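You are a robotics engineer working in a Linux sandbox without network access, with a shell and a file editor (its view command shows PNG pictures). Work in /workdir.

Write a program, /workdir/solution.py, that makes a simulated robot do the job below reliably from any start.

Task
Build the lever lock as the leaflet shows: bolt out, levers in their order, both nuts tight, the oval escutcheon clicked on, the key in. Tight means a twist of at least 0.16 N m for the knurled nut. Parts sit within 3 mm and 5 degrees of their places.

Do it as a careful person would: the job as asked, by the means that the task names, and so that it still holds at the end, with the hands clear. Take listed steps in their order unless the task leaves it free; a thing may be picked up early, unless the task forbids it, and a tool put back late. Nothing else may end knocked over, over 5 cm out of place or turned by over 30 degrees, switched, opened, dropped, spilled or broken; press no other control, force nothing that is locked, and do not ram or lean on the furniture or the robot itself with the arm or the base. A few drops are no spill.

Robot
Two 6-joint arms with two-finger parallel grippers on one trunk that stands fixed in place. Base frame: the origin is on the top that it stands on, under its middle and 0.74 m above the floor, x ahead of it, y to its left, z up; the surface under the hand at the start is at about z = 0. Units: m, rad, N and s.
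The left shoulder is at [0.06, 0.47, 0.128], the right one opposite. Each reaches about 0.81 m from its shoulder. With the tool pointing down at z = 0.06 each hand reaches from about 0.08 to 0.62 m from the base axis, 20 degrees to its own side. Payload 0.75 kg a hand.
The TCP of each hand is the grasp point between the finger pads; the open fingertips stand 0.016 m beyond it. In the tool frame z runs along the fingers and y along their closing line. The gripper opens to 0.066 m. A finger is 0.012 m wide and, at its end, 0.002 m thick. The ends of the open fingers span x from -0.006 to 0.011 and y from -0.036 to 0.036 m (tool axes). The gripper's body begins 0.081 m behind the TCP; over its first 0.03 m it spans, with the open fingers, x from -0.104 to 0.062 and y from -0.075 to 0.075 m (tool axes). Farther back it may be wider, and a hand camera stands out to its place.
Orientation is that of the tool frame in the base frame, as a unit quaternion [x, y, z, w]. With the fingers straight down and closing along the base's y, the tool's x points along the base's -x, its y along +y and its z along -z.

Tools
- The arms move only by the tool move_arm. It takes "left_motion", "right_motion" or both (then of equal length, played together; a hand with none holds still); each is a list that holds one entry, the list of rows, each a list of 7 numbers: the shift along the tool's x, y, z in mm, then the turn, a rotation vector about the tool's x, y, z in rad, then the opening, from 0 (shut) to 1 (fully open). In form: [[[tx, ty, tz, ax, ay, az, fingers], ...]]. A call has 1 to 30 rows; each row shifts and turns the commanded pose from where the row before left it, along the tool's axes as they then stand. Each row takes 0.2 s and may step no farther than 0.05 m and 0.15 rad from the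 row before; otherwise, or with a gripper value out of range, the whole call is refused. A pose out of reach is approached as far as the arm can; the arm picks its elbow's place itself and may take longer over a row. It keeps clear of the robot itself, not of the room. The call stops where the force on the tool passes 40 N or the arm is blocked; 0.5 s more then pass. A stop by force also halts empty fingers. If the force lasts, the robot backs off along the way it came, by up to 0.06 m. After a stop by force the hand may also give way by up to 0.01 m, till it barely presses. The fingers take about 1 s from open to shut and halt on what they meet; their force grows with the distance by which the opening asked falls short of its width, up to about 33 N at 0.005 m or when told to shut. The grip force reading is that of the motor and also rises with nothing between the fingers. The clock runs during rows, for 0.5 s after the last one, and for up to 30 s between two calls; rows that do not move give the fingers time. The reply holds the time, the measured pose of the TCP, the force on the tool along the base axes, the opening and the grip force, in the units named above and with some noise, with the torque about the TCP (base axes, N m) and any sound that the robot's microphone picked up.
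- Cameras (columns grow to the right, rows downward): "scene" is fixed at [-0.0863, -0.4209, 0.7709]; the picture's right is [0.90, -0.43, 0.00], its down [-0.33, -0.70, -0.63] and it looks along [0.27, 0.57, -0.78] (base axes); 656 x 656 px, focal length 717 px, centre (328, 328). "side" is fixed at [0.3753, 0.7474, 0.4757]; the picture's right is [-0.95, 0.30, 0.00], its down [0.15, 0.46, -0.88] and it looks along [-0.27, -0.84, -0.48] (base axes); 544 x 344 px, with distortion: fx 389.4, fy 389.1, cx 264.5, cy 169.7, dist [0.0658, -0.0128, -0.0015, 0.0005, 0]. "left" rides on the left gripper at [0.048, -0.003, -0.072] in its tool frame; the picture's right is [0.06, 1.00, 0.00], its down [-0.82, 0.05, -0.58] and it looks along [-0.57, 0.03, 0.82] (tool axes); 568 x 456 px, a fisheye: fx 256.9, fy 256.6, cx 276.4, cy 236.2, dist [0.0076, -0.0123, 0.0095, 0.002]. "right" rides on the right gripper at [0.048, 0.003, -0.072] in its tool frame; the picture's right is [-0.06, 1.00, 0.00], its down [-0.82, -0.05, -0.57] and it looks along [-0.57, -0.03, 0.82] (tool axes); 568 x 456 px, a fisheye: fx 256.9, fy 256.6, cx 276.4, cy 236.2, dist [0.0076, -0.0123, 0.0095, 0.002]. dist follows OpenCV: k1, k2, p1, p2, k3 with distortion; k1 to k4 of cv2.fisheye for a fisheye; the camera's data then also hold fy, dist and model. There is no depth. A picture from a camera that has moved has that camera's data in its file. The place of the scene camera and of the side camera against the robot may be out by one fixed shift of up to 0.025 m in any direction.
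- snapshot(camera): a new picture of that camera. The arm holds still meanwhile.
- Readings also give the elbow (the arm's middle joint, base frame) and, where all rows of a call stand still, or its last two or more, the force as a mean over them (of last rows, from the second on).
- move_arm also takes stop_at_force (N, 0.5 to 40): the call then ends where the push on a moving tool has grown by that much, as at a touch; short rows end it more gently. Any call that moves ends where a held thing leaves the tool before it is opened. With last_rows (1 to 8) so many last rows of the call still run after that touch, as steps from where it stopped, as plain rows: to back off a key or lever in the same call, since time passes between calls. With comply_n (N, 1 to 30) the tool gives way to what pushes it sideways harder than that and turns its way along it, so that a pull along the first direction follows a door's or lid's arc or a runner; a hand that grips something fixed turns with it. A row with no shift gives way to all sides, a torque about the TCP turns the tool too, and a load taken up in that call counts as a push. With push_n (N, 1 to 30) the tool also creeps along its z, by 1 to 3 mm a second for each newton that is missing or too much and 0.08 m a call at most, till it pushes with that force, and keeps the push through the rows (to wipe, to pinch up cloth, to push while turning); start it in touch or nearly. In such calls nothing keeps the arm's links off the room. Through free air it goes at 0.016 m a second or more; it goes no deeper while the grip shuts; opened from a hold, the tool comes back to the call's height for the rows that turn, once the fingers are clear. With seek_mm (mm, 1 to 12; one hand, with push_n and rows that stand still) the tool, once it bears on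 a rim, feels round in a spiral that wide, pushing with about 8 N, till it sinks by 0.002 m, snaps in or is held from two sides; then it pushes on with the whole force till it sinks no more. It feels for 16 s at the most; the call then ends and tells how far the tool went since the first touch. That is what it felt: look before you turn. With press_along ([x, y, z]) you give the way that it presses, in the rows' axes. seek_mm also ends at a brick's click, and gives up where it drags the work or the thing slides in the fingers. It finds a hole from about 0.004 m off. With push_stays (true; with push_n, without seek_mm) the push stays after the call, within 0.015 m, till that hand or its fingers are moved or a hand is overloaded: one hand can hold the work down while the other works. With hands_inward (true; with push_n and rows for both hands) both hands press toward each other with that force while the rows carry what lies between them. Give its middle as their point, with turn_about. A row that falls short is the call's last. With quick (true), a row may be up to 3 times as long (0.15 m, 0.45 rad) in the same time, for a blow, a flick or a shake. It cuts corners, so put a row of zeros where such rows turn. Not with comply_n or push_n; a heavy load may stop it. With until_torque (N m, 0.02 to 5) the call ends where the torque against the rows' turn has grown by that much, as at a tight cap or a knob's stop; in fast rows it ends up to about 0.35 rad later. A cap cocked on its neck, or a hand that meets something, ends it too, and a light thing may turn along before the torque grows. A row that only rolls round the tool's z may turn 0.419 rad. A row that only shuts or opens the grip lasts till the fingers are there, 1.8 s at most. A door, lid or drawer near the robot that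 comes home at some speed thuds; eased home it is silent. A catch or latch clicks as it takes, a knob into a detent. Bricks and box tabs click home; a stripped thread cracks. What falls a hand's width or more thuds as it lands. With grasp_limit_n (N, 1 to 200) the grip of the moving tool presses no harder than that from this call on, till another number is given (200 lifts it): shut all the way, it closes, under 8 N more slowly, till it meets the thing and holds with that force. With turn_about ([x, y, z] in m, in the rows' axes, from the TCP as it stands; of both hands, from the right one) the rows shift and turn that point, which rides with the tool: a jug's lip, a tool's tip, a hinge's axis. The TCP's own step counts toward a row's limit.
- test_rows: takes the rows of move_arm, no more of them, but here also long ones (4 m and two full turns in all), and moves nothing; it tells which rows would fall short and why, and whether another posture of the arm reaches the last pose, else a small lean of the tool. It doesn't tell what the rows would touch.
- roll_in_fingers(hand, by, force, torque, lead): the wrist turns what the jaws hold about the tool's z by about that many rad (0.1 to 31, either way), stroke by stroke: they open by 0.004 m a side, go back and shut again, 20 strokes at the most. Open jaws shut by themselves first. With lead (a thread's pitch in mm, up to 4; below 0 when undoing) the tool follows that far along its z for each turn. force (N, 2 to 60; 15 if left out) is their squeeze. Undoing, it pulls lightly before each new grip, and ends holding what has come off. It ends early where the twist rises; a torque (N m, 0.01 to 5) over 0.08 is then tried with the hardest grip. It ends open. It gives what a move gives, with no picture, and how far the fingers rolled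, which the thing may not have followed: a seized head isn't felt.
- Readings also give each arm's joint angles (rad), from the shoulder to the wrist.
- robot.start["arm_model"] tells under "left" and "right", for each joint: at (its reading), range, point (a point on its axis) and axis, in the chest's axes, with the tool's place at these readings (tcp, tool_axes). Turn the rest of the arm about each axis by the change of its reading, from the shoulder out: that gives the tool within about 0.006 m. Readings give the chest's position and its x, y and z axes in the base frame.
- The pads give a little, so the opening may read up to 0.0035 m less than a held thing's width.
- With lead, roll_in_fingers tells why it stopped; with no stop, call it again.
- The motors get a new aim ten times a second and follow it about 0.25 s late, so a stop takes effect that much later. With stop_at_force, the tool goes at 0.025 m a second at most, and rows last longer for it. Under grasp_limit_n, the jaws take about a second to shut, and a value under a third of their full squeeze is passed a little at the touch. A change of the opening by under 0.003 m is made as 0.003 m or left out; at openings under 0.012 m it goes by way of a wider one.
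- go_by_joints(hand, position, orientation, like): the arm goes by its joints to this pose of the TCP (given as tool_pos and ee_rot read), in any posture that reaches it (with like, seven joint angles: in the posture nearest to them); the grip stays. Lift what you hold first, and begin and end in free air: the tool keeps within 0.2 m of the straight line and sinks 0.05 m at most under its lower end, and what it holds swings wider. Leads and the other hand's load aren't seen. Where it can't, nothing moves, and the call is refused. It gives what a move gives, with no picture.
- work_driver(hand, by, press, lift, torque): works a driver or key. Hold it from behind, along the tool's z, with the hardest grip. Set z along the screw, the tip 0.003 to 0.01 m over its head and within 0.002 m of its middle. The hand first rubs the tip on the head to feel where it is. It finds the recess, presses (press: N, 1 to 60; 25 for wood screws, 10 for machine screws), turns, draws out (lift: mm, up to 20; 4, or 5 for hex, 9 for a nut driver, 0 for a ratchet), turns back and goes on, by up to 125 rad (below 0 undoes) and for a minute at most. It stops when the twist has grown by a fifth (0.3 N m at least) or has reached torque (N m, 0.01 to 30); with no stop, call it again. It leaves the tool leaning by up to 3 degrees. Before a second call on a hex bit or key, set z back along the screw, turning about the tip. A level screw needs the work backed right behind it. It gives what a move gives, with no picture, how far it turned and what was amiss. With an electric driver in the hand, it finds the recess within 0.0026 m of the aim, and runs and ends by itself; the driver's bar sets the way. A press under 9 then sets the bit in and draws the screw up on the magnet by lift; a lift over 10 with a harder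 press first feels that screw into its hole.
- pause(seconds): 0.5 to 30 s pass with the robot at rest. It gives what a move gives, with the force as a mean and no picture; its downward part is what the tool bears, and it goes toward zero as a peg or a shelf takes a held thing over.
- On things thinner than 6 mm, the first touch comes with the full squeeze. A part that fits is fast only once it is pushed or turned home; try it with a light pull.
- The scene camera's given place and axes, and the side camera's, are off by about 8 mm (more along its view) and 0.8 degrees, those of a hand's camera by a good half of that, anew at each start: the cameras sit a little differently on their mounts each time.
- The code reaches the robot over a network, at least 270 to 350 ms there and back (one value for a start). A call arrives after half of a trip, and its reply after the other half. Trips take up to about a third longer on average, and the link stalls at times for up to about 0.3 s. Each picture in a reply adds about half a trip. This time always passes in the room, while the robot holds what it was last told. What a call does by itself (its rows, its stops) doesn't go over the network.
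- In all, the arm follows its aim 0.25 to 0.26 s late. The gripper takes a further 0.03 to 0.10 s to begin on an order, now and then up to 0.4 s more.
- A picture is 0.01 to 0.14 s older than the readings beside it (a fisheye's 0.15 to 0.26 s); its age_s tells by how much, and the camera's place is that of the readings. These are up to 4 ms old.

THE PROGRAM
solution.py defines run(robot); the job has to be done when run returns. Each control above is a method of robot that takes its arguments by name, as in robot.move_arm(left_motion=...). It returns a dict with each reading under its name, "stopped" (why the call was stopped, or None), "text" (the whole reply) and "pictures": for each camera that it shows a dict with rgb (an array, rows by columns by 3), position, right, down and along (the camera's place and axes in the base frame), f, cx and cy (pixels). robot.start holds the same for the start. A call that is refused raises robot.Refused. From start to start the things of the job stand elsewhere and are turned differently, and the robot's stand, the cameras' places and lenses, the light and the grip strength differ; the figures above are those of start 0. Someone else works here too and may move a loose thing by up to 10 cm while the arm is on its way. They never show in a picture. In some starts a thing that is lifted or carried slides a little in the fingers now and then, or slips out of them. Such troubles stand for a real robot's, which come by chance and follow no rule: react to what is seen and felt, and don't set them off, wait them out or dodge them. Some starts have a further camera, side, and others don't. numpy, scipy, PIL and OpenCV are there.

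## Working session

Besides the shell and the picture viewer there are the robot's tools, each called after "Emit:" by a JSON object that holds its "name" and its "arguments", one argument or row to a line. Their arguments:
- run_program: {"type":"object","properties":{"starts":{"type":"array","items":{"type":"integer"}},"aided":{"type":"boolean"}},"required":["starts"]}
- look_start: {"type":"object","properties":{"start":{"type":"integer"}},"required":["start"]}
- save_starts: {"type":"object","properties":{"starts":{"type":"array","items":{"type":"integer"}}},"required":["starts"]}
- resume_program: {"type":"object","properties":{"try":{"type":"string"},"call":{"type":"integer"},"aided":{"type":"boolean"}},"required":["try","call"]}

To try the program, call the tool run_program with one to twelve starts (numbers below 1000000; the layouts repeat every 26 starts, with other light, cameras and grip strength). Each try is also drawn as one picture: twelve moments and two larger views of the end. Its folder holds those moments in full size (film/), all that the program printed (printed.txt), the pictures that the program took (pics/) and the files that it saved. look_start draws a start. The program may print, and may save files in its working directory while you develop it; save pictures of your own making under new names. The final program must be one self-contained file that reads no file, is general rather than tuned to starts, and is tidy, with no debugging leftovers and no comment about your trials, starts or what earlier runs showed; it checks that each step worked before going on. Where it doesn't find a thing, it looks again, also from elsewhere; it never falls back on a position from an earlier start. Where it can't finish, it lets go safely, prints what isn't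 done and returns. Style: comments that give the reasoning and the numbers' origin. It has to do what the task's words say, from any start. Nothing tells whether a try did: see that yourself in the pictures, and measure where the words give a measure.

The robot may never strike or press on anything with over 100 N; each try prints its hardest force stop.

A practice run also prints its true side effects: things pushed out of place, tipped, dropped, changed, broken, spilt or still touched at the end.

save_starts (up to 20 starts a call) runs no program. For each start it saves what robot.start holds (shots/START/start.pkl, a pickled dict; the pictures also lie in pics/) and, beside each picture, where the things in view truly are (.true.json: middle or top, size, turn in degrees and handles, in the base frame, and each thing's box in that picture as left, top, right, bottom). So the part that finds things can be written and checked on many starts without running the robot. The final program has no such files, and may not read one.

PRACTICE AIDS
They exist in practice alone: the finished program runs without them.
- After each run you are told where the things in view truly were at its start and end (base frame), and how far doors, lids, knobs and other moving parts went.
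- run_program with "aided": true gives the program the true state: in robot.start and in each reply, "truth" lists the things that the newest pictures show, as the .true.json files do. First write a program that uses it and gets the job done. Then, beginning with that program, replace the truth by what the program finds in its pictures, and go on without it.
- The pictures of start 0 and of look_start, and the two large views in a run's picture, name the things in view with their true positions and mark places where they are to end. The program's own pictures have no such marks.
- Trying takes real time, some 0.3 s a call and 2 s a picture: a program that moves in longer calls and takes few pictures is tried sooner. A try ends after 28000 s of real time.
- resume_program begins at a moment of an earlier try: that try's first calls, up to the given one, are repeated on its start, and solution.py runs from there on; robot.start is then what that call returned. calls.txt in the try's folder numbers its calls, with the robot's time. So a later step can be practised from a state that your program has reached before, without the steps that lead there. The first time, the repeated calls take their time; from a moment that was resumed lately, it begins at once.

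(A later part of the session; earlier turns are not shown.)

```bash
cd /workdir && cat src/h_search.py src/z_log.py dev.py ex/full.py
```

```text
# --------------------------------------------------------------------------------------
# Searching: what stands out from the bare board and table, and which part lies there how
# --------------------------------------------------------------------------------------

def beyond_board(points):
    x, y = points[..., 0], points[..., 1]
    return np.maximum.reduce([BOARD[0] - x, x - BOARD[1], BOARD[2] - y, y - BOARD[3]])


# Places all over the work area, 2 mm apart, at half the height of a part that lies there.
SPOTS = grid(np.arange(-240, 290, 2.0), np.arange(-440, 380, 2.0), [6]).reshape(410, 265, 3)
SPOTS[..., 2] += TABLE * (beyond_board(SPOTS) > 0)

# Colours as logarithms of brightness, red / green and green / blue, against the grey table:
# the usual value and its spread, as measured in hand pictures under many lights.
WOOD, GLARE = np.array([0, 0.15, 0.18]), np.array([0.55, 0, -0.04])
PAINT = (0.35, 0.2, 0.17)
COLOURS = {"red": ((0.1, 0.62, 0.02), PAINT), "white": (GLARE, PAINT), "blue": ((0.03, -0.3, -0.44), PAINT),
           "black": ((-0.4, 0.03, 0), PAINT), "green": ((-0.08, -0.52, 0.38), PAINT), "purple": ((0.1, 0.34, -0.53), PAINT),
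           "steel": ((0.3, 0, -0.04), (0.7, 0.1, 0.12)), "blued": ((-0.25, 0, -0.07), (0.7, 0.08, 0.09)),
           "brass": ((-0.05, 0.15, 0.48), (0.5, 0.12, 0.16))}


def likeness(colour, name):
    """From 0 to 1. Glare washes a paint out in part, and brass altogether."""
    usual, spread = COLOURS[name]
    return np.max([(1 - 0.6 * wash) * np.exp(-(((colour - usual - wash * (GLARE - usual)) / spread) ** 2).sum(-1))
                   for wash in ((0, 0.33, 0.66, 1) if name == "brass" else (0, 0.3))], axis=0)


def silhouette(view, things):
    covered = np.zeros_like(view.free)
    for shape, T in things:
        for prism in shape.prisms:
            pixels = np.round(16 * np.clip(view.project(carry(T, prism.corners)), -999, 1999)).astype(np.int32)
            n = len(pixels) // 2
            for face in [pixels[n:]] + [pixels[[i, (i + 1) % n, (i + 1) % n + n, i + n]] for i in range(n)]:
                cv2.fillPoly(covered, [face], 1, shift=4)
    return covered


class Foreground:
    """For each pixel of a view: its colour, how much it stands out from the bare ground
    (0 to 1), and whether it shows a place at which a loose part could be."""

    def __init__(self, view, ground):
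        height, width = view.free.shape
        pixels = grid(np.arange(width), np.arange(height), [0]).reshape(height, width, 3)[..., :2]
        upper, lower = (view.on_level(pixels, z) for z in (0, TABLE))
        board = beyond_board(upper) < 0
        near = (view.free > 0) & (np.linalg.norm(lower - view.eye, axis=2) < 2.2 * (view.eye[2] - TABLE))
        self.open = near.copy()
        for z in (TABLE + 1, 0, 15, 30, 50, 70, 95, 120, 150):
            cells = np.clip(view.on_level(pixels, z)[..., :2] - Relief.CORNER, 0, (859, 1239)).astype(int)
            self.open &= (ground[cells[..., 1], cells[..., 0]] < z) | (board & (z < 0))
        light = np.log(view.smoothed + 8)
        colour = np.dstack([light.mean(2), light[..., 0] - light[..., 1], light[..., 1] - light[..., 2]])
        surfaces = [(self.open & board, WOOD), (self.open & ~board & (beyond_board(lower) > 0), 0 * WOOD)]
        most, own = max(surfaces, key=lambda surface: surface[0].sum())
        self.colour = colour = colour - (np.median(colour[most], axis=0) - own).astype(np.float32)
        differences, wide = [], (int(560 / view.eye[2] ** 0.5),) * 2
        for surface, bare in surfaces:
            bare = np.median(colour[surface], axis=0) if surface.sum() > 3000 else bare
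            # Shadows are soft, so the bare ground's colour is the local mean of what is like it.
            for limits in ((0.5, 0.08, 0.12), (0.2, 0.05, 0.07), (0.12, 0.04, 0.05)):
                like = (surface & (np.abs(colour - bare) < limits).all(2))[..., None].astype(np.float32)
                total, count = (cv2.blur(cv2.blur(image, wide), wide) for image in (colour * like, like))
                bare = (total + 0.01 * bare) / (count[..., None] + 0.01)
            off = (colour - bare) / (0.25, 0.05, 0.06)
            off[..., 0] = np.maximum(off[..., 0], -0.55 * off[..., 0])      # darker may be a shadow
            differences.append((off ** 2).sum(2))
        # Along the board's edge, either ground will do, and so will the wood of its dark side.
        side = (((colour - WOOD) / (1.5, 0.1, 0.12)) ** 2).sum(2) + 9 * (colour[..., 0] > WOOD[0] + 0.15)
        edge = (beyond_board(upper) > -4) & (np.minimum(beyond_board(upper), beyond_board(lower)) < 4)
        difference = np.where(edge, np.minimum.reduce([*differences, side]), np.where(board, *differences))
        self.stands_out = (difference ** 2 / (difference ** 2 + 1)).astype(np.float32)
        # The board's own edges would speak for any long, thin part, so they are not counted.
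        self.view = copy.copy(view)
        self.view.free, self.view.maps = view.free.copy(), {}
        for z, level in ((0, upper), (TABLE, lower)):
            self.view.free[(np.abs(beyond_board(level)) < (view.eye[2] - z) / 130) & ((z == 0) | ~board)] = 0


def top_view(foregrounds, things):
    """The foregrounds laid together over SPOTS, without the things that are known: how much
    each spot stands out, and its colour."""
    total, colour, count = 0, 0, 1e-3
    for foreground in foregrounds:
        view = foreground.view
        unknown = (foreground.open & (widen(silhouette(view, things), 2) == 0)).astype(np.float32)
        pixels = view.project(SPOTS)
        weight = view.sample(unknown, pixels) * unit(view.eye - SPOTS)[..., 2] ** 3
        total = total + weight * view.sample(foreground.stands_out, pixels)
        colour = colour + weight[..., None] * view.sample(foreground.colour, pixels)
        count = count + weight
    return total / (count + 0.05), colour / count[..., None]


def find_leaflet(views):
    """The middle and direction of the leaflet's foot. Of all places for it, this is the one at
    which its white margin is the most brighter than what lies just outside."""
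    def contrast(poses, inner, outer):
        total = 0
        for view in views:
            light = np.log(view.smoothed.min(2) + 8)
            a, b = (view.project(np.array([carry(T, points) for T in poses])) for points in (inner, outer))
            total = total + (np.clip(view.sample(light, a) - view.sample(light, b), -0.4, 0.4)
                             * view.is_free(a) * view.is_free(b)).sum(1)
        return total

    def placed(x, y, yaw):
        return shift(x, y, TABLE) @ turn(Z, yaw)

    slope = unit((LEAFLET[0], 0, LEAFLET[2]))
    foot = grid([0], np.arange(-150, 151, 10), [0])
    feet = grid(np.arange(130, 290, 2), [0], np.arange(-15, 15.1, 0.75))
    x, _, yaw = feet[contrast([placed(*place) for place in feet], foot + 4 * slope, foot - 4 * X).argmax()]
    sides = np.array([up * slope + side * LEAFLET[1] / 2 * Y for up in range(5, 100, 5) for side in (1, -1)])
    inward = -np.sign(sides * Y)
    feet = [(*carry(placed(x, 0, yaw), along * Y)[:2], yaw) for along in range(-130, 131, 2)]
    return feet[contrast([placed(*place) for place in feet], sides + 4 * inward, sides - 4 * inward).argmax()]


def candidates(part, stands_out, colour, count):
    """The spots that look most like the part's mark."""
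    size = np.clip(np.ptp(part.shape.corners[:, :2], axis=0).min() / 6, 2.5, 12)
    merit = cv2.GaussianBlur((stands_out * likeness(colour, part.colour)).astype(np.float32), (0, 0), size)
    merit -= 0.5 * cv2.GaussianBlur(merit, (0, 0), 3 * size)
    peaks = np.argwhere((merit == widen(merit, 9)) & (merit > 0.04))
    spots = [SPOTS[i, j] for i, j in sorted(peaks, key=lambda peak: -merit[tuple(peak)])[:count]]
    # Standing in its holder, the key is too thin and too tall to show in a view from the top.
    return [np.r_[HOLDER, 40.0]] * (part.name == "key") + spots


def postures(part, spot, relief):
    """The ways in which the part may lie at the spot, in groups of (how far it may be tilted from
    them, poses): flat in each of its rests, or leaning on the board's edge."""
    at_edge = abs(beyond_board(spot)) < np.ptp(part.shape.corners, axis=0).max() / 2 + 5
    edge = np.cross(Z, [beyond_board(spot + way) - beyond_board(spot) for way in (X, Y, Z)])
    levels = relief.under(spot + grid([-12, 0, 12], [-12, 0, 12], [0]), 2)
    levels = {*levels[levels < 42], *((0.0, TABLE) if at_edge else ())} or {TABLE}      # higher is the robot
    for rest in part.rests:
        turns = [turn(Z, yaw) @ rest for yaw in range(0, 360 // (len(part.alike) if abs(rest[2, 2]) > 0.5 else 1), 10)]
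        for level in levels:
            yield 1, [part.lying(turned, spot, level) for turned in turns]
        if at_edge:
            yield 6, [part.lying(turn(edge, lean) @ turned, spot, TABLE) for turned in turns for lean in (9, 20, 31)]


def unrest(part, T, relief):
    """By how many mm the part would be sunk into what is under it, or hang in the air."""
    points = carry(T, part.shape.skin)
    clear = points[:, 2] - relief.under(points, 2)
    sunk, hanging = (relief.under(points, -2) - points[:, 2]).max(), clear.min()
    if tilt_of(part.nearest_rest(T)) > 6:
        # A leaning part has to touch something higher up, too.
        hanging = max(hanging, clear[points[:, 2] - clear > points[:, 2].min() + 2].min(initial=6))
    return max(sunk - 1, 0) + max(hanging - 1, 0)


def rate(part, found, foregrounds, relief, things):
    """Rates a fit by its edges, by how much more its silhouette stands out than a narrow ring
    round it, by the colour at its mark, by stray edges on its plain faces, and by whether the
    part could rest like that. A part rates 0.65 to 1.2, an empty place below 0.45."""
    inside, outside, colours, strays = [], [], [np.full(10, 0.3)], [np.zeros(40)]
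    mark = Shape([Prism(box(-7, 7, -7, 7), -3, 0, rims="t")]), found.pose @ pose(part.mark)
    for foreground in foregrounds:
        view = foreground.view
        own = silhouette(view, [(part.shape, found.pose)])
        ring = (widen(own, 5) > widen(own, 1)) & (silhouette(view, things) == 0)
        inside.append(foreground.stands_out[(own > 0) & foreground.open])
        outside.append(foreground.stands_out[ring & foreground.open])
        colours.append(likeness(foreground.colour[(own & silhouette(view, [mark]) > 0) & foreground.open], part.colour))
        index, pixels, _, _ = view.outline(part.shape, found.pose)
        pixels, drawn = np.round(pixels).astype(np.int32), 1 - own
        drawn[pixels[:, 1], pixels[:, 0]] = 1
        if part.shape.painted[index].any():     # what painted lines enclose may be patterned
            cv2.fillConvexPoly(drawn, cv2.convexHull(pixels[part.shape.painted[index]]), 1)
        strays.append(view.edge_maps(0).max(0)[(widen(drawn, 3) == 0) & (view.free > 0)])
    inside, outside, colour, stray = (sum(map(np.sum, values)) / max(sum(map(len, values)), 1)
                                      for values in (inside, outside, colours, strays))
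    found.rating = (found.support + 0.5 * (inside - outside - stray) - 2 * max(0.25 - colour, 0)
                    - 0.04 * unrest(part, found.pose, relief))
    return found


def examine(part, spot, foregrounds, relief, things):
    """Rated fits of the part at the spot, best first."""
    around = spot + grid([-20, 0, 20], [-20, 0, 20], [0])
    clear = [(f.view.sample(np.float32(f.open), f.view.project(around)).mean() ** 3 / np.linalg.norm(f.view.eye - spot) ** 2, f)
             for f in foregrounds]
    best = max(quality for quality, _ in clear)
    foregrounds = [f for quality, f in sorted(clear, key=lambda item: -item[0])[:3] if quality >= 0.15 * best]
    views = [f.view for f in foregrounds]
    things = [(shape, T) for shape, T in things if np.linalg.norm(carry(T, shape.corners) - spot, axis=1).min() < 100]
    radius = np.clip(np.ptp(part.shape.corners, axis=0)[:2].min() / 4 + 9, 12, 24)
    guesses = []
    for tilt, poses in postures(part, spot, relief):
        slid = [slide(views[:2], part.shape, T, radius) for T in poses]
        slid = [(score - 0.02 * unrest(part, T, relief), T, tilt) for score, T in slid]
        guesses += sorted(slid, key=lambda guess: -guess[0])[:3]
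    fits = []
    for _, T, tilt in sorted(guesses, key=lambda guess: -guess[0])[:12]:
        cov = doubt((4, 4, 1 + 0.3 * tilt, tilt, tilt, 6), pose(part.shape.middle, T[:3, :3].T))
        found = fit(part.shape, T, views, cov, (5, 4, 3, 2, 1.5), others=things)
        fits.append(rate(part, found, foregrounds, relief, things))
    return sorted(fits, key=lambda found: -found.rating)
import pickle,time,traceback
np.set_printoptions(precision=2, suppress=True, linewidth=170)
LOG=[]; NOTES=[]; CTX={'tag':'','t0':time.time()}
def note(*a):
    s=' '.join(str(x) for x in a); NOTES.append(f"[{len(LOG)}] "+s)
_print=print
def print(*a): note('PRINT',*a); _print(f'[{len(LOG)}]',*a)
class Spy:
    def __init__(s,r): s.r=r; s.start=r.start; s.Refused=r.Refused; s.n=0; CTX['truth']=r.start.get('truth')
    def __getattr__(s,k):
        f=getattr(s.r,k)
        def call(**a):
            t=time.time()
            if t-CTX['t0']>CTX.get('budget',4200): raise RuntimeError('budget')
            rep=f(**a); s.n+=1
            e={kk:v for kk,v in rep.items() if kk!='pictures'}
            e['pictures']={c:{**p,'rgb':cv2.imencode('.png',p['rgb'])[1]} for c,p in rep['pictures'].items()}
            LOG.append(dict(kind=k,args=a,rep=e,tag=CTX['tag'],t0=t-CTX['t0'],t1=time.time()-CTX['t0']))
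            if k=='snapshot': CTX['truth']=rep.get('truth')
            if rep.get('stopped'): note('STOPPED',k,rep['stopped'])
            if rep.get('heard'): note('HEARD',rep['heard'])
            if k=='roll_in_fingers': note('rolled',rep.get('fingers rolled'),rep.get('strokes'))
            if 'push_n' in a: note('push',a['push_n'],rep['left_tool_pos'],rep['left_mean force'])
            return rep
        return call
def true_of(part):
    n={'bolt':'lock bolt','cap':'lock cap','nut':'knurled nut','escutcheon':'oval escutcheon','key':'six-lever key'}.get(part.name,part.name.replace(' lever','-tipped lever'))
    T=[t for t in (CTX['truth'] or []) if t['name']==n]
    if not T or 'C' not in CTX: return None
    return [(np.array(t['centre'])*1000-CTX['C'],wrap(t['yaw']+90),t['tilt']) for t in T]
def tr(part,T):
    ts=true_of(part)
    if not ts or T is None: return ''
    m=carry(T,part.shape.middle); t=min(ts,key=lambda t:np.linalg.norm(t[0]-m))
    return f"| err {np.round(m-t[0],1)} yaw {wrap(yaw_of(T)-t[1]):.1f} tilt {tilt_of(T):.1f}/{t[2]}"
def where(part): return 'None' if part.pose is None else f'{np.round(part.middle,1)} y{yaw_of(part.pose):.0f} t{tilt_of(part.pose):.0f}'
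def hook(cls,name,after,before=None):
    f=getattr(cls,name) if isinstance(cls,type) else cls[name]
    def g(*a,**k):
        if before: before(*a,**k)
        r=f(*a,**k)
        if after: after(r,*a,**k)
< truncated lines 251-252 >
...e(cls,type): setattr(cls,name,g)
    else: cls[name]=g
G=globals()
def _look(view,scene,arm):
    LOG[-1].update(cam=view.pose.copy(),tool=arm.tool,opening=arm.opening,hand=arm.hand,mount=arm.mount,q=arm.q.copy(),parts=[None if p.pose is None else p.pose.copy() for p in scene.parts],fits=[],leaflet=scene.leaflet,state=arm.state.copy(),hold=arm.hold if arm.held else None)
hook(Scene,'look',_look); hook(Scene,'find_case',_look)
_learn=Arm.learn
def learn(arm,view,world):
    T=arm.tool; _learn(arm,view,world); note(f'  world {world.support:.2f} n{world.count:.0f} jump',as_step(inverse(T)@arm.tool))
Arm.learn=learn
def keep(scene,part,T,s):
    for e in LOG[::-1]:
        if 'fits' in e: e['fits'].append((scene.parts.index(part),T.copy(),s)); break
def _track(f,scene,part,view,guess,*a,**k):
    keep(scene,part,f.pose,f.support)
    note(f'  track {part.name} {f.support:.2f} n{f.count:.0f} d',as_step(inverse(guess)@f.pose),tr(part,f.pose))
hook(Scene,'track',_track)
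_fit=fit
def fit(*a,**k):
    f=_fit(*a,**k); CTX.setdefault('fits',[]).append(f); del CTX['fits'][:-20]; return f
def _hand(r,scene,arm):
    p=arm.held; f=[f for f in CTX['fits'] if f.pose is p.pose][0]; keep(scene,p,p.pose,f.support)
    note(f'  hand {p.name} {f.support:.2f} n{f.count:.0f}','SLID' if arm.anchor is not CTX['anchor'] else '','d',as_step(inverse(CTX['hold'])@arm.hold),'seat',as_step(inverse(p.seat)@p.pose),tr(p,p.pose))
hook(G,'check_hand',_hand,lambda scene,arm:CTX.update(hold=arm.hold,anchor=arm.anchor))
def _examine(fs,part,spot,F,*a):
    note(f'  examine {part.name} at',np.round(spot),len(F),[(float(round(f.rating,2)),int(tilt_of(f.pose))) for f in fs[:4]],tr(part,fs[0].pose if fs else None))
hook(G,'examine',_examine)
hook(G,'search',lambda r,scene,part,*a:note('search',part.name,where(part)))
hook(G,'inspect',lambda r,scene,part:(note('inspect',part.name,r,where(part)),r and keep(scene,part,part.pose,1)))
_rate=rate
def rate(*a):
    f=_rate(*a); CTX['rating']=f.rating; return f
hook(G,'check_place',lambda r,scene,arm,part,first:first and note(f'  rating {CTX["rating"]:.2f}'))
hook(G,'plan',lambda t,scene,part:note('take',t.arm.hand,f'{t.cost:.1f} lean {lean_of(part.pose@t.alike@t.hold):.0f}',as_step(t.hold),t.opening,None if t.put is None else as_step(t.put),f'{time.time()-CTX["tp"]:.1f}s'),lambda *a:CTX.update(tp=time.time()))
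hook(G,'seating',None)
for _n in ('pick','set_down','lead_in','wiggle','check_seat','screw_down','click_on','put_away','find'): hook(G,_n,None,lambda *a,_n=_n,**k:note('--',_n))
def _assemble(scene,part):
    CTX['tag']=part.name; note('=====',part.name,int(time.time()-CTX['t0']),'s')
    if len(LOG): open('notes.txt','w').write('\n'.join(NOTES)+'\n')
hook(G,'assemble',None,_assemble)
_follow=Arm.follow
def follow(arm,path,*a,**k):
    q0=arm.q.copy(); s0=arm.slack.copy(); r=_follow(arm,path,*a,**k); T=arm.tool_at(path[-1]); A=arm.tool
    LOG[-1].update(q0=q0,goal=np.array(path[-1]),q1=arm.q.copy(),band=arm.band.copy(),slack0=s0,touching=k.get('touching',False),hand=arm.hand)
    note(f'move {gap(arm.tool_at(q0),T)[0]:.1f} miss',A[:3,3]-T[:3,3],f'{gap(A,T)[1]:.2f}deg F',LOG[-1]['rep'][arm.hand+'_wrist_force'],f'open {arm.opening:.1f}'); return r
Arm.follow=follow
hook(Arm,'grip',lambda r,arm,o:note('grip',round(o,1),f'-> {arm.opening:.1f}',LOG[-1]['rep'][arm.hand+'_finger_force']))
work=run
def run(robot):
    spy=Spy(robot); t=CTX['t0']=time.time()
    C=[t for t in robot.start.get('truth') or [] if t['name']=='lever lock case']
    if C: CTX['C']=np.r_[np.array(C[0]['centre'][:2])*1000,12]
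    try: work(spy)
    except Exception: note(traceback.format_exc()); _print(traceback.format_exc()[-700:])
    finally:
        pickle.dump(LOG,open('log.pkl','wb')); open('notes.txt','w').write('\n'.join(NOTES)+'\n'); _print('calls',len(LOG),'secs',int(time.time()-t))
import pickle,glob,sys,os
_src=sorted(glob.glob('/workdir/src/[a-y]_*.py'))
for _f in _src: exec(compile(open(_f).read(),_f,'exec'))
from mont import mont
from logs import pics,bgr
np.set_printoptions(precision=2, suppress=True, linewidth=170)
def rect(v,T,x0,x1,y0,y1,sc=8,grid=10):
    """top view of plane z=0 of frame T; picture up = +x, left = +y"""
    xs=np.arange(x1,x0,-1/sc); ys=np.arange(y1,y0,-1/sc)
    P=np.stack([*np.meshgrid(xs,ys,indexing='ij'),np.zeros((len(xs),len(ys)))],-1)
    im=v.sample(v.rgb,v.project(carry(T,P)),cv2.INTER_CUBIC)
    im=np.ascontiguousarray(np.clip(im,0,255).astype(np.uint8)[:,:,::-1])
    if grid:
        o=im.copy()
        for x in np.arange(np.ceil(x0/grid)*grid,x1,grid):
            r=int(round((x1-x)*sc)); cv2.line(o,(0,r),(im.shape[1],r),(0,0,255),1); cv2.putText(im,str(int(x)),(0,r-2),0,0.45,(255,255,0),1)
        for y in np.arange(np.ceil(y0/grid)*grid,y1,grid):
            c=int(round((y1-y)*sc)); cv2.line(o,(c,0),(c,im.shape[0]),(0,0,255),1); cv2.putText(im,str(int(y)),(c+2,12),0,0.45,(255,255,0),1)
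        im=cv2.addWeighted(im,0.7,o,0.3,0)
    return im
def overlay(v,items,sc=3,crop=None,rot=True,pad=15):
    im=cv2.resize(np.clip(v.rgb,0,255).astype(np.uint8)[:,:,::-1],None,fx=sc,fy=sc,interpolation=cv2.INTER_CUBIC)
    allp=[]
    cols=[(0,0,255),(255,0,255),(0,255,0),(255,255,0),(0,255,255)]
    for k,(sh,T) in enumerate(items):
        s=sh.seen_from(carry(inverse(T),v.eye))
        uv=v.project(carry(T,sh.points[s]))
        if k==0: allp=uv
        for u in uv: cv2.circle(im,tuple(int(round(c*4)) for c in np.clip((u+0.5)*sc-0.5,-1e4,1e4)),4,cols[k%5],-1,cv2.LINE_AA,2)
    if crop is True:
        lo=np.maximum(allp.min(0)-pad,0);hi=allp.max(0)+pad; crop=(lo[0],lo[1],hi[0],hi[1])
    if crop is not None:
        x0,y0,x1,y1=[int(c*sc) for c in crop]; im=im[y0:y1,x0:x1]
    return cv2.rotate(im,cv2.ROTATE_180) if rot else im
def zoom(v,crop,sc=4,grid=20):
    x0,y0,x1,y1=crop
    im=cv2.resize(np.clip(v.rgb[y0:y1,x0:x1],0,255).astype(np.uint8)[:,:,::-1],None,fx=sc,fy=sc,interpolation=cv2.INTER_CUBIC)
    for x in range(-(-x0//grid)*grid,x1,grid):
        c=int((x-x0+0.5)*sc); cv2.putText(im,str(x),(c+2,12),0,0.45,(255,255,0),1)
        for y in range(-(-y0//grid)*grid,y1,grid):
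            r=int((y-y0+0.5)*sc); cv2.drawMarker(im,(c,r),(0,0,255),cv2.MARKER_CROSS,7)
    for y in range(-(-y0//grid)*grid,y1,grid):
        cv2.putText(im,str(y),(0,int((y-y0+0.5)*sc)-2),0,0.45,(255,255,0),1)
    return im
def dark_mask(v,th=62):
    """crude finger mask for offline work"""
    g=cv2.GaussianBlur(v.rgb,(0,0),1.0)
    m=((g.max(2)<th)&((g[...,1]-g[...,0])<4)).astype(np.uint8)
    m=cv2.morphologyEx(m,cv2.MORPH_OPEN,np.ones((5,5),np.uint8))
    n,l=cv2.connectedComponents(m)
    keep=set(l[:,0])|set(l[:,-1])|set(l[-1]); keep.discard(0)
    return np.isin(l,list(keep))
def common_mask(V,th=0.85):
    med=np.percentile(np.array([v.rgb.max(2) for v in V]),75,axis=0)
    m=(med<75).astype(np.uint8)
    m=cv2.dilate(m,np.ones((7,7),np.uint8))
    for v in V: v.free[m>0]=0
def bundle(make,params,free,obs,rounds=(2,1.5,1.5),fixpose=False,verbose=True,psig=3.0,slack=None,skip=()):
    """make(params,counts)->Shape ; obs: list of [view,T,others]; refines params[free] and each T"""
    p0=dict(params); params=dict(params); glare=np.zeros(len(obs)); T0=[o[1].copy() for o in obs]
    for reach in rounds:
        S=make(params,None)
        dS=[]
        for k in free:
            q=dict(params); q[k]+=0.02; dS.append((make(q,S.counts).points-S.points)/0.02)
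        dS=np.array(dS).reshape(len(free),len(S.points),3)
        tr=[]
        for v,T,oth in obs:
            idx,px,n,w=v.outline(S,T,oth); off,f,sg=v.trace(px,n,reach)
            tr.append((idx,n,(px*n).sum(1)+off,w*f,sg))
        dp=np.zeros(len(free)); N=len(free)+7*len(obs)
        for it in range(5):
            H=np.zeros((N,N)); g=np.zeros(N); rms=[]
            pts=S.points+np.tensordot(dp,dS,1)
            for j,(o,(idx,n,aim,w,sg)) in enumerate(zip(obs,tr)):
                v,T,_=o; P=pts[idx]; at=v.project(carry(T,P))
                ac=np.stack([((v.project(carry(T,P+0.05*a))-at)*n).sum(1) for a in (X,Y,Z)],1)/0.05
                J=np.c_[(dS[:,idx]*ac).sum(2).T,ac,np.radians(np.cross(P,ac)),-sg]
                r=aim-(at*n).sum(1)+glare[j]*sg
                ww=w/(1+(r/(0.3*reach+0.1))**2)**2
                ii=np.r_[np.arange(len(free)),len(free)+7*j+np.arange(7)]
                H[np.ix_(ii,ii)]+=J.T@(J*ww[:,None]); g[ii]+=J.T@(ww*r)
                sl=np.r_[[1e-3]*6 if fixpose else (slack if slack is not None else [50]*6),0.4]
                jj=ii[-7:]; H[jj,jj]+=1/sl**2; g[jj]-=np.r_[as_step(inverse(T0[j])@T),glare[j]]/sl**2
                rms.append(np.sqrt((ww*r*r).sum()/max(ww.sum(),1e-6)))
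            for i,k in enumerate(free):
                H[i,i]+=1/psig**2; g[i]-=(params[k]+dp[i]-p0[k])/psig**2
            st=np.linalg.solve(H,g); dp+=st[:len(free)]
            for j,o in enumerate(obs):
                s=st[len(free)+7*j:][:7]; o[1]=o[1]@as_pose(s[:6]); glare[j]+=s[6]
        for i,k in enumerate(free): params[k]+=dp[i]
    sg=np.sqrt(np.diag(np.linalg.inv(H)))
    if verbose:
        print(' '.join(f"{k}={params[k]:.2f}({sg[i]:.2f})" for i,k in enumerate(free)))
        print('rms',np.array(rms),'glare',glare)
    return params
def tool(rep,h='left'): return pose(1000*np.array(rep[h+'_tool_pos']),Rotation.from_quat(rep[h+'_ee_rot']).as_matrix())
def joints(rep,h='left'): return np.array(rep[h+'_joint angles'])[MOVING]
def startof(s): return pickle.load(open(f'/workdir/shots/{s}/start.pkl','rb'))
def plot(series,size=(560,380),title=''):
    """series: list of (x,y) arrays"""
    im=np.full((size[1],size[0],3),255,np.uint8); xs=np.concatenate([s[0] for s in series]); ys=np.concatenate([s[1] for s in series])
    x0,x1,y0,y1=xs.min(),xs.max(),np.nanmin(ys),np.nanmax(ys); x1+=1e-9; y1+=1e-9
    f=lambda x,y:(int(45+(x-x0)/(x1-x0)*(size[0]-55)),int(size[1]-25-(y-y0)/(y1-y0)*(size[1]-50)))
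    def ticks(a,b):
        st=10**np.floor(np.log10((b-a)/4)); st*=[m for m in (1,2,5,10) if (b-a)/st/m<9][0]; return np.arange(np.ceil(a/st)*st,b,st)
    for t in ticks(x0,x1): cv2.line(im,f(t,y0),f(t,y1),(220,220,220)); cv2.putText(im,'%g'%round(t,6),(f(t,y0)[0]-10,size[1]-8),0,.4,(0,0,0))
    for t in ticks(y0,y1): cv2.line(im,f(x0,t),f(x1,t),(220,220,220)); cv2.putText(im,'%g'%round(t,6),(2,f(x0,t)[1]+4),0,.4,(0,0,0))
    for k,(x,y) in enumerate(series):
        c=[(200,0,0),(0,0,220),(0,150,0),(180,0,180),(0,150,200),(0,0,0)][k%6]
        for i in range(len(x)):
            cv2.circle(im,f(x[i],y[i]),2,c,-1)
            if i: cv2.line(im,f(x[i-1],y[i-1]),f(x[i],y[i]),c,1,cv2.LINE_AA)
    cv2.putText(im,title,(50,15),0,.5,(0,0,0)); return im
def handviews(run,hand=None,pick=None):
    """calibrated views: returns list of (tag,hand,view,last,mount); view.pose = read tool @ true mount"""
    P=pics(run); M={}; out=[]
    for c in ('left','right'):
        Q=[p for p in P if p[1]==c and p[3][c+'_opening']>0.045]
        fs=[]
        for tag,_,p,last in Q[::max(1,len(Q)//4)]:
            v=View(p); f=find_fingers(v,tool(last,c),last[c+'_opening']*1000); fs.append((f.support,inverse(f.pose)@v.pose))
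        if fs: M[c]=max(fs,key=lambda x:x[0])[1]
    for i,(tag,c,p,last) in enumerate(P):
        if c not in M or (hand and c!=hand) or (pick is not None and i not in pick): continue
        v=View(p); v.given=v.pose; T=tool(last,c); v.pose=T@M[c]; blank_fingers(v,T,last[c+'_opening']*1000)
        out.append((tag,c,v,last,M[c]))
    return out
def log(run):
    if isinstance(run,int): run=os.path.basename(sorted(glob.glob('/workdir/runs/%03d_*'%run))[0])
    return pickle.load(open(f'/workdir/runs/{run}/log.pkl','rb'))
def viewof(e):
    (c,p),=e['rep']['pictures'].items()
    v=View({**p,'rgb':cv2.imdecode(p['rgb'],1)})
    if 'cam' in e: v.pose=e['cam'].copy(); blank_fingers(v,e['tool'],e['opening'])
    return v
def img(v,sc=1): return cv2.rotate(cv2.resize(v.rgb.astype(np.uint8)[:,:,::-1],None,fx=sc,fy=sc,interpolation=cv2.INTER_CUBIC),cv2.ROTATE_180)
KIT=kit(); WORLD=Shape(fixture_prisms()+board_prisms())
def show(e,sc=2,crop=None,world=False):
    v=viewof(e); items=[(KIT[i].shape,T) for i,T,s in e.get('fits',[])]
    if world or not items: items.append((WORLD,np.eye(4)))
    return overlay(v,items,sc,crop,pad=40)
def views(run): return [(e,viewof(e)) for e in log(run) if 'cam' in e]
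NAMES={'bolt':'lock bolt','cap':'lock cap','nut':'knurled nut','escutcheon':'oval escutcheon','key':'six-lever key'}
def tname(n): return NAMES.get(n,n.replace(' lever','-tipped lever'))
def truths(L):
    """name -> list of (centre in world, yaw, tilt), first seen in the log"""
    T={}
    for e in L:
        for t in e['rep'].get('truth') or []:
            l=T.setdefault(t['name'],[])
            if (t['name']=='knurled nut' and all(np.linalg.norm(np.array(t['centre'])-u['centre'])>0.01 for u in l)) or not l: l.append(t)
    C=np.r_[np.array(T['lever lock case'][0]['centre'][:2])*1000,12]
    return {n:[(np.array(t['centre'])*1000-C,wrap(t['yaw']+90),t.get('tilt',0)) for t in l] for n,l in T.items()}
def crop_at(v,P,r=30,size=240):
    u=v.project(P); d=np.linalg.norm(P-v.eye); k=r*257/d
    if not v.is_free(u[None])[0]: return None
    M=np.array([[-2*k/size,0,u[0]+k],[0,-2*k/size,u[1]+k]])
    return cv2.warpAffine(v.rgb.astype(np.uint8)[:,:,::-1].copy(),M,(size,size),flags=cv2.INTER_CUBIC|cv2.WARP_INVERSE_MAP)
RUNS=[f'013_start{s}' for s in range(6)]+[f'014_start{s}' for s in (6,13,15,18,19,20,21,28,29,30)]
class FakeRobot:
    def __init__(s,n): s.start=startof(n if os.path.exists(f'/workdir/shots/{n}') else n%26)
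def offline(run):
    L=log(run); n=int(run.split('start')[1]); sc=Scene(FakeRobot(n)); V=[(e,viewof(e)) for e in L if 'cam' in e]
    for a in sc.arms:
        E=[e for e,v in V if e['hand']==a.hand]
        if E: e=E[0]; a.mount=e['mount']; a.state[:3]=0; 
    C=np.array((211,80,12) if n%26 in (0,1,6,10,11,13,20,22,23,24) else (261,130,12))
    for a in sc.arms: a.state[:3]=-C
    return sc,V,truths(L)
def state_at(run,n,L=None):
    """the Scene as it was at call number n (1-based, as in the notes)"""
    L=L or log(run); s=int(run.split('start')[1]); sc=Scene(FakeRobot(s))
    for e in L[:n]:
        if 'cam' in e:
            a=sc.left if e['hand']=='left' else sc.right
            a.mount=e['mount']; a.state=e['state'].copy(); a.q_seen=e['q'].copy(); sc.leaflet=e['leaflet']
            for p,T in zip(sc.parts,e['parts']): p.pose=None if T is None else T.copy()
            for i,T,_ in e['fits']: sc.parts[i].pose=T.copy()
        if 'left_tool_pos' in e['rep']:
            for a in sc.arms: a.read(e['rep'])
    return sc
def work(robot):
    scene = Scene(robot); survey(scene); bad=[]
    for part in scene.parts:
        ok=assemble(scene, part)
        if not ok:
            bad.append(part.name)
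            for arm in scene.arms: put_away(scene, arm)
        if part.name=='cap':
            if not ok: break
            scene.fix(part)
    for arm in scene.arms:
        put_away(scene, arm); scene.park(arm)
    print('BAD',bad)
```

```bash
cd /workdir && ls runs/017_start9 && wc -l runs/017_start9/notes.txt && grep -n "=====" runs/017_start9/notes.txt
```

```text
calls.txt
film
film.png
log.pkl
notes.txt
pics
printed.txt
solution.py
1199 runs/017_start9/notes.txt
51:[21] ===== spring comb 213 s
104:[56] ===== ward block 364 s
150:[85] ===== bolt 468 s
```

```bash
cd /workdir && sed -n 150,290p runs/017_start9/notes.txt | cut -c1-200
```

```text
[85] ===== bolt 468 s
[85] -- find
[86] move 190.7 miss [-1.45 -1.03 -0.82] 0.80deg F [-2.9, 5.7, -1.1] open 66.0
[87]   world 0.74 n285 jump [ 0.22 -1.33 -1.31  0.21 -0.19 -0.04]
[87]   examine bolt at [ 94. -94.   9.] 1 [(1.04, 0), (0.58, 1), (0.43, 89), (0.41, 89)] | err [-0.4  0.5  2.2] yaw -0.3 tilt 0.6/0
[87] inspect bolt True [  93.6 -132.5   15.2] y-0 t0
[87] take left 8.4 lean 0 [  -0.    108.15   24.   -127.28  127.28    0.  ] 42 None 0.1s
[87] -- pick
[89] move 59.8 miss [-0.42 -0.18 -3.6 ] 0.44deg F [0.6, -0.7, -0.5] open 41.9
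[90]   world 0.63 n274 jump [-0.32 -0.74  0.29  0.16 -0.04 -0.13]
[90]   track bolt 0.87 n173 d [ 1.03  0.38  1.39 -1.24 -0.02  0.34] | err [0.3 1.1 2.5] yaw 0.0 tilt 1.2/0
[90]   rating 1.06
[91] move 28.8 miss [ 1.43 -1.24  4.79] 0.74deg F [-1.0, 0.3, 0.3] open 41.9
[92] move 5.2 miss [-1.    2.01 -0.66] 0.26deg F [-1.5, 1.6, 0.1] open 41.9
[93] move 2.3 miss [-0.03  0.7  -1.56] 0.18deg F [-0.2, 1.5, 0.2] open 41.9
[94]   world 0.57 n173 jump [-1.07 -0.16  0.3  -0.08 -0.12 -0.01]
[94]   track bolt 0.85 n160 d [ 0.1   0.9   0.02 -0.76  0.01  0.05] | err [0.4 2.2 1.9] yaw 0.1 tilt 0.8/0
[95] move 10.8 miss [ 1.1  -0.79 -0.77] 0.56deg F [2.6, -2.3, 0.2] open 41.9
[96] move 1.6 miss [-0.2   1.15 -0.66] 0.26deg F [1.7, -1.8, -0.7] open 41.9
[97] move 1.3 miss [ 0.7   0.07 -0.48] 0.29deg F [1.5, -1.6, 0.4] open 41.9
[98] grip 0 -> 25.4 33.4
[99] move 20.0 miss [-0.9   2.38 -5.89] 1.17deg F [-0.8, 0.5, -2.2] open 25.4
[100]   world 0.58 n124 jump [-0.19 -0.1   0.3   0.04 -0.05 -0.  ]
[100]   hand bolt 0.75 n140 SLID d [-0.2  -0.04  1.55  0.58 -0.34 -0.08] seat [  70.99 -145.86   11.74    0.61    1.25    0.04] | err [0.2 1.6 2.3] yaw 0.0 tilt 1.4/1
[100] -- lead_in
[101] move 164.5 miss [ 1.39 -2.94  2.78] 0.89deg F [1.5, -1.4, -1.8] open 25.4
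[102]   world 0.77 n362 jump [ 0.32  0.31  0.8   0.02 -0.02  0.23]
[102]   hand bolt 0.77 n139  d [ 0.04  0.03 -0.1   0.01 -0.   -0.02] seat [ 0.83 -3.47 41.17 -0.68 -0.57 -0.27] | err [-0.1  0.3  1.6] yaw -0.3 tilt 0.9/1
[103] move 7.7 miss [0.02 0.45 1.14] 0.32deg F [0.0, 0.7, -2.5] open 25.4
[104]   world 0.76 n360 jump [-0.12 -0.02 -0.08  0.02  0.03  0.03]
[104]   hand bolt 0.75 n139  d [-0.02  0.01  0.03  0.07 -0.08  0.01] seat [ 0.27  0.39 35.02 -0.4  -0.01  0.11] | err [0.2 0.1 1.7] yaw 0.1 tilt 0.4/1
[105] move 11.3 miss [-0.87  0.17  1.67] 0.13deg F [0.3, -0.1, -2.4] open 25.4
[106]   world 0.74 n372 jump [ 0.06 -0.3  -0.03  0.06  0.06 -0.03]
[106]   hand bolt 0.76 n139  d [-0.    0.01  0.05  0.01 -0.15  0.01] seat [-0.41 -0.01 25.37 -0.33 -0.02  0.08] | err [-0.5  0.7  2.1] yaw 0.1 tilt 0.3/1
[106] -- wiggle
[108] move 3.3 miss [-0.82  0.16  0.46] 0.31deg F [1.6, -1.0, -2.4] open 25.4
[109]   world 0.76 n372 jump [ 0.37 -0.09  0.07  0.04  0.06 -0.02]
[109]   hand bolt 0.76 n139  d [-0.   -0.02 -0.07  0.01  0.13  0.05] seat [-0.57 -0.3  22.27 -0.24 -0.07  0.08] | err [0.3 0.4 2.1] yaw 0.1 tilt 0.2/1
[110] move 7.9 miss [-0.79  0.17  0.83] 0.26deg F [1.7, -2.6, -2.3] open 25.4
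[111]   world 0.76 n372 jump [-0.01 -0.14  0.07  0.03  0.02 -0.02]
[111]   hand bolt 0.75 n139  d [-0.02 -0.01  0.03 -0.05 -0.   -0.  ] seat [-0.55  0.06 15.26 -0.24 -0.23  0.01] | err [ 0.4 -0.2  2. ] yaw 0.0 tilt 0.3/1
[112] move 14.6 miss [-1.15  0.68  1.92] 0.30deg F [-1.7, 0.5, -2.9] open 25.4
[113]   world 0.76 n367 jump [ 0.35 -0.4   0.11  0.08  0.03  0.05]
[113]   hand bolt 0.73 n137  d [ 0.1   0.   -0.07  0.02 -0.33  0.05] seat [-0.46  0.21  3.13 -0.59 -0.24  0.1 ] | err [ 0.4 -0.   2.6] yaw 0.1 tilt 0.6/1
[113] -- wiggle
[115] move 3.4 miss [-0.46 -0.75  2.49] 0.69deg F [-0.1, 0.7, -0.3] open 25.4
[116]   world 0.76 n361 jump [-0.09  0.2  -0.2   0.02  0.01  0.05]
[116]   hand bolt 0.73 n139  d [ 0.08  0.05 -0.08  0.03 -0.38 -0.02] seat [-0.45 -0.92  3.16 -0.95 -0.4   0.01] | err [ 0.5 -0.1  2.3] yaw 0.0 tilt 1.0/1
[116] -- wiggle
[118] move 2.7 miss [-0.73 -1.03  2.52] 0.32deg F [0.5, 0.2, 0.0] open 25.4
[119]   world 0.75 n356 jump [ 0.02 -0.11 -0.15  0.05  0.03 -0.01]
[119]   hand bolt 0.73 n139  d [ 0.06  0.02  0.14  0.02 -0.27 -0.02] seat [-0.42 -1.22  2.66 -0.58 -0.17  0.06] | err [ 0.5 -0.4  2.1] yaw 0.1 tilt 0.6/0
[120] move 30.3 miss [-0.68  1.58 -0.65] 0.15deg F [1.9, -0.9, -1.4] open 25.4
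[121]   world 0.78 n365 jump [ 0.66 -0.27  0.19  0.07  0.11 -0.01]
[121]   hand bolt 0.76 n139  d [-0.01 -0.03 -0.01  0.01  0.05  0.13] seat [-0.29 -0.32 32.18 -0.61 -0.22  0.35] | err [ 0.3 -0.5  1.6] yaw 0.3 tilt 0.6/1
[122] move 2.2 miss [-1.22  0.46  0.02] 0.40deg F [-2.0, 0.7, -2.6] open 25.4
[123] move 1.3 miss [ 0.13 -0.94  0.17] 0.17deg F [0.1, 0.0, -2.5] open 25.4
[124] move 1.0 miss [-0.16 -0.54 -0.24] 0.13deg F [0.0, 0.9, -3.1] open 25.4
[125]   world 0.79 n356 jump [-0.61  0.06 -0.04 -0.02 -0.08 -0.01]
[125]   hand bolt 0.74 n139  d [-0.01  0.01  0.06  0.06 -0.05 -0.01] seat [-0.27  0.05 32.92 -0.02 -0.03 -0.04] | err [ 0.8 -0.3  1.9] yaw -0.0 tilt 0.0/1
[126] move 9.9 miss [ 0.37 -0.36  1.48] 0.16deg F [-0.4, 0.6, -2.2] open 25.4
[127]   world 0.79 n359 jump [ 0.23 -0.04  0.02  0.03  0.04 -0.  ]
[127]   hand bolt 0.76 n139  d [ 0.01 -0.01 -0.04 -0.06 -0.01 -0.  ] seat [ 0.36 -0.65 24.72 -0.16 -0.19 -0.06] | err [0.4 0.  2.6] yaw -0.1 tilt 0.3/1
[127] -- wiggle
[129] move 3.0 miss [-0.57 -0.6  -0.33] 0.26deg F [-0.6, 1.2, -2.3] open 25.4
[130]   world 0.77 n367 jump [-0.51 -0.07  0.07  0.01 -0.08 -0.03]
[130]   hand bolt 0.76 n139  d [-0.02 -0.    0.03 -0.02  0.29  0.03] seat [-0.68 -0.05 20.84  0.17 -0.09 -0.11] | err [ 0.4 -0.4  2. ] yaw -0.1 tilt 0.2/1
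[131] move 7.2 miss [-0.49 -0.85  1.09] 0.13deg F [-0.4, 1.0, -2.9] open 25.4
[132]   world 0.79 n371 jump [ 0.42  0.01 -0.03  0.06  0.06  0.01]
[132]   hand bolt 0.77 n139  d [ 0.01 -0.   -0.08  0.04 -0.2   0.01] seat [-0.66 -1.38 15.59 -0.3   0.09 -0.07] | err [ 0.4 -0.7  2.3] yaw -0.1 tilt 0.3/0
[132] -- wiggle
[134] move 2.9 miss [ 0.45 -0.75 -0.52] 0.23deg F [0.1, -0.9, -1.7] open 25.4
[135]   world 0.77 n365 jump [ 0.14  0.26 -0.06 -0.01  0.02 -0.03]
[135]   hand bolt 0.75 n139  d [-0.03  0.01  0.07  0.02 -0.11 -0.01] seat [-0.03 -1.03 12.62 -0.28 -0.08 -0.13] | err [ 0.1 -0.3  2.4] yaw -0.1 tilt 0.3/1
[136] move 11.8 miss [ 0.85 -1.48  1.58] 0.27deg F [-0.5, -0.6, -1.5] open 25.4
[137]   world 0.73 n355 jump [-0.01  0.33  0.04 -0.03 -0.   -0.01]
[137]   hand bolt 0.74 n138  d [ 0.07  0.   -0.04 -0.03 -0.17 -0.07] seat [ 0.41 -1.55  2.57 -0.41 -0.12 -0.08] | err [0.5 0.2 2.2] yaw -0.1 tilt 0.4/0
[137] -- wiggle
[139] move 3.4 miss [ 0.92 -1.94  2.74] 0.42deg F [-0.7, -0.2, 4.1] open 25.4
[140]   world 0.73 n353 jump [-0.4   0.38  0.04 -0.05 -0.04  0.04]
[140]   hand bolt 0.74 n138  d [ 0.06  0.    0.01  0.08 -0.22 -0.09] seat [ 0.55 -1.67  2.45 -0.5  -0.11 -0.02] | err [-0.5  0.1  2. ] yaw -0.0 tilt 0.5/0
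[140] -- wiggle
[142] move 3.1 miss [ 0.56 -1.81  2.73] 0.48deg F [-1.4, 0.2, 4.5] open 25.4
[143]   world 0.73 n354 jump [-0.29  0.01  0.05 -0.   -0.02 -0.  ]
[143]   hand bolt 0.74 n138  d [-0.02  0.06  0.12  0.15 -0.   -0.18] seat [-0.05 -1.68  2.35 -0.39 -0.01 -0.35] | err [-0.7  0.1  2. ] yaw -0.4 tilt 0.4/0
[144] move 30.7 miss [ 0.14 -0.46 -0.62] 0.23deg F [0.8, -0.4, -2.7] open 25.4
[145]   world 0.78 n360 jump [-0.    0.1   0.05 -0.    0.01  0.02]
[145]   hand bolt 0.76 n138  d [ 0.01  0.01 -0.11 -0.05 -0.08 -0.01] seat [ 0.37 -2.16 32.36 -0.47 -0.04 -0.16] | err [-0.5  0.6  1.9] yaw -0.2 tilt 0.5/0
[146] move 2.6 miss [ 0.25 -0.9   1.36] 0.48deg F [0.7, -0.3, -2.3] open 25.4
[147] move 1.7 miss [-0.64 -0.63  1.11] 0.22deg F [-0.5, 0.4, -1.6] open 25.4
[148] move 1.4 miss [-0.5   0.35 -0.57] 0.26deg F [-1.5, 0.2, -2.8] open 25.4
[149]   world 0.77 n360 jump [ 0.1   0.01  0.02 -0.01  0.03 -0.02]
[149]   hand bolt 0.75 n138  d [ 0.    0.01  0.05  0.01 -0.05  0.02] seat [-0.68  0.31 32.23  0.12  0.12 -0.07] | err [-0.6 -0.1  2.3] yaw -0.1 tilt 0.2/0
[150] move 9.5 miss [ 0.39 -0.47 -0.05] 0.13deg F [0.8, -0.8, -1.4] open 25.4
[151]   world 0.76 n358 jump [-0.05 -0.13 -0.13  0.02  0.03 -0.01]
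[151]   hand bolt 0.76 n138  d [-0.01 -0.01  0.03 -0.03  0.1   0.01] seat [ 0.42 -0.41 22.94  0.09  0.06 -0.03] | err [-0.5  0.2  2. ] yaw -0.0 tilt 0.1/0
[152] move 9.1 miss [-0.28  0.4  -0.17] 0.13deg F [-0.9, -0.6, -1.1] open 25.4
[153]   world 0.75 n363 jump [ 0.08 -0.07  0.17  0.02  0.    0.03]
[153]   hand bolt 0.75 n138  d [-0.   -0.    0.04 -0.05  0.02 -0.  ] seat [-0.09  0.29 13.84 -0.08 -0.09  0.05] | err [-0.2  1.   1.8] yaw 0.1 tilt 0.1/0
[154] move 13.4 miss [-0.4   0.02  1.54] 0.32deg F [-0.8, 0.1, -0.5] open 25.4
[155]   world 0.74 n357 jump [-0.15  0.19  0.15 -0.02 -0.01 -0.01]
[155]   hand bolt 0.74 n138  d [ 0.    0.03 -0.23  0.01 -0.2  -0.02] seat [-0.6   0.02  2.38 -0.46 -0.13 -0.05] | err [-0.6  0.8  2. ] yaw -0.0 tilt 0.5/0
[155] -- wiggle
[157] move 2.7 miss [ 0.44 -1.46  2.59] 0.49deg F [-0.7, -1.0, 4.6] open 25.4
[158]   world 0.74 n354 jump [-0.18 -0.05  0.07  0.   -0.01 -0.  ]
[158]   hand bolt 0.73 n135  d [ 0.03 -0.02  0.29  0.15 -0.24 -0.08] seat [ 0.45 -1.51  2.93 -0.68 -0.06 -0.02] | err [-0.5  0.3  2.3] yaw -0.0 tilt 0.7/1
[158] -- wiggle
[160] move 3.1 miss [ 0.52 -1.51  2.86] 0.53deg F [-1.1, 1.0, 0.6] open 25.4
[161]   world 0.73 n352 jump [-0.09  0.04  0.02 -0.    0.01 -0.01]
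[161]   hand bolt 0.74 n135  d [ 0.02  0.01 -0.14 -0.11 -0.13 -0.12] seat [-0.38 -1.56  2.43 -0.47 -0.24 -0.51] | err [-1.   0.2  2. ] yaw -0.5 tilt 0.5/1
[162] move 30.6 miss [-0.15  0.76 -1.72] 0.09deg F [0.2, -0.4, -2.6] open 25.4
[163]   world 0.77 n360 jump [ 0.26  0.19 -0.08 -0.    0.05  0.02]
[163]   hand bolt 0.75 n135  d [-0.06 -0.02 -0.06  0.01  0.15  0.19] seat [-0.27 -1.07 31.02 -0.33 -0.26 -0.26] | err [-1.1  0.7  1.7] yaw -0.3 tilt 0.4/1
[164] move 2.8 miss [-0.29 -0.07 -0.8 ] 0.13deg F [-0.4, 0.1, -1.6] open 25.4
[165]   world 0.76 n359 jump [-0.61  0.28  0.04 -0.07 -0.11  0.01]
[165]   hand bolt 0.76 n136  d [-0.    0.02  0.09 -0.02  0.11 -0.03] seat [-0.8   0.6  31.94  0.18 -0.01 -0.13] | err [-0.7  0.2  2.1] yaw -0.1 tilt 0.2/1
[166] move 1.1 miss [-0.63  0.36  0.16] 0.21deg F [0.2, 0.5, -2.7] open 25.4
[167]   world 0.76 n354 jump [ 0.84 -0.55 -0.09  0.12  0.17 -0.05]
[167]   hand bolt 0.74 n135  d [-0.01  0.   -0.06  0.03 -0.02  0.01] seat [-0.07 -0.49 33.18 -0.01  0.01  0.01] | err [-1.1  1.2  2.2] yaw 0.0 tilt 0.0/0
[168] move 10.2 miss [ 1.02 -0.6   1.26] 0.29deg F [0.2, -0.5, -2.1] open 25.4
[169]   world 0.76 n352 jump [-0.3   0.03  0.28 -0.02 -0.05  0.02]
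[169]   hand bolt 0.77 n135  d [ 0.05 -0.01  0.02 -0.01 -0.17 -0.06] seat [ 0.49 -0.36 24.62 -0.32 -0.06 -0.27] | err [-0.3  0.4  1.3] yaw -0.3 tilt 0.3/0
[169] -- wiggle
[171] move 2.7 miss [-0.59  0.37  0.39] 0.25deg F [-0.2, 0.5, -2.1] open 25.4
[172]   world 0.76 n364 jump [ 0.09 -0.05 -0.03  0.01  0.01  0.02]
[172]   hand bolt 0.76 n135  d [-0.05  0.01  0.04 -0.03  0.06  0.06] seat [-0.26  0.24 21.91  0.02  0.16  0.18] | err [-0.4  0.9  1.9] yaw 0.2 tilt 0.2/0
[173] move 8.0 miss [ 0.3  -1.01  0.47] 0.09deg F [-0.4, -0.2, -1.7] open 25.4
[174]   world 0.77 n359 jump [ 0.09 -0.04 -0.02  0.01  0.02  0.01]
[174]   hand bolt 0.76 n135  d [-0.   -0.01  0.08 -0.04  0.12  0.  ] seat [ 0.28 -1.05 14.29  0.15  0.03 -0.02] | err [-0.7  0.6  1.4] yaw -0.0 tilt 0.2/1
[175] move 14.2 miss [ 0.55 -1.29  1.5 ] 0.04deg F [0.8, -1.5, -0.1] open 25.4
[176]   world 0.72 n351 jump [ 0.09  0.02 -0.04  0.01  0.03 -0.02]
[176]   hand bolt 0.75 n134  d [ 0.03 -0.02 -0.21 -0.01 -0.24  0.01] seat [ 0.47 -1.45  2.23 -0.28 -0.01 -0.02] | err [-0.5  0.3  2. ] yaw -0.0 tilt 0.3/0
[176] -- wiggle
[178] move 3.2 miss [-0.09 -0.33  2.63] 0.36deg F [0.4, 0.7, -1.4] open 25.4
[179]   world 0.73 n353 jump [-0.2   0.2   0.1  -0.01 -0.02  0.04]
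[179]   hand bolt 0.75 n134  d [ 0.05  0.    0.05 -0.01 -0.18 -0.01] seat [-0.44 -0.28  2.43 -0.52  0.02 -0.08] | err [-0.4  0.5  2. ] yaw -0.1 tilt 0.5/0
[179] -- wiggle
[181] move 2.6 miss [ 0.45 -1.23  2.62] 0.35deg F [0.4, 0.1, 2.6] open 25.4
[182]   world 0.72 n350 jump [ 0.07 -0.11  0.01  0.02  0.03 -0.03]
[182]   hand bolt 0.75 n134  d [ 0.04 -0.    0.01 -0.01 -0.21  0.04] seat [ 0.3  -1.46  2.48 -0.52 -0.05 -0.15] | err [-0.6  0.3  2. ] yaw -0.1 tilt 0.5/1
[183] move 30.5 miss [-0.95  0.63 -0.2 ] 0.11deg F [0.2, -0.2, -2.5] open 25.4
```

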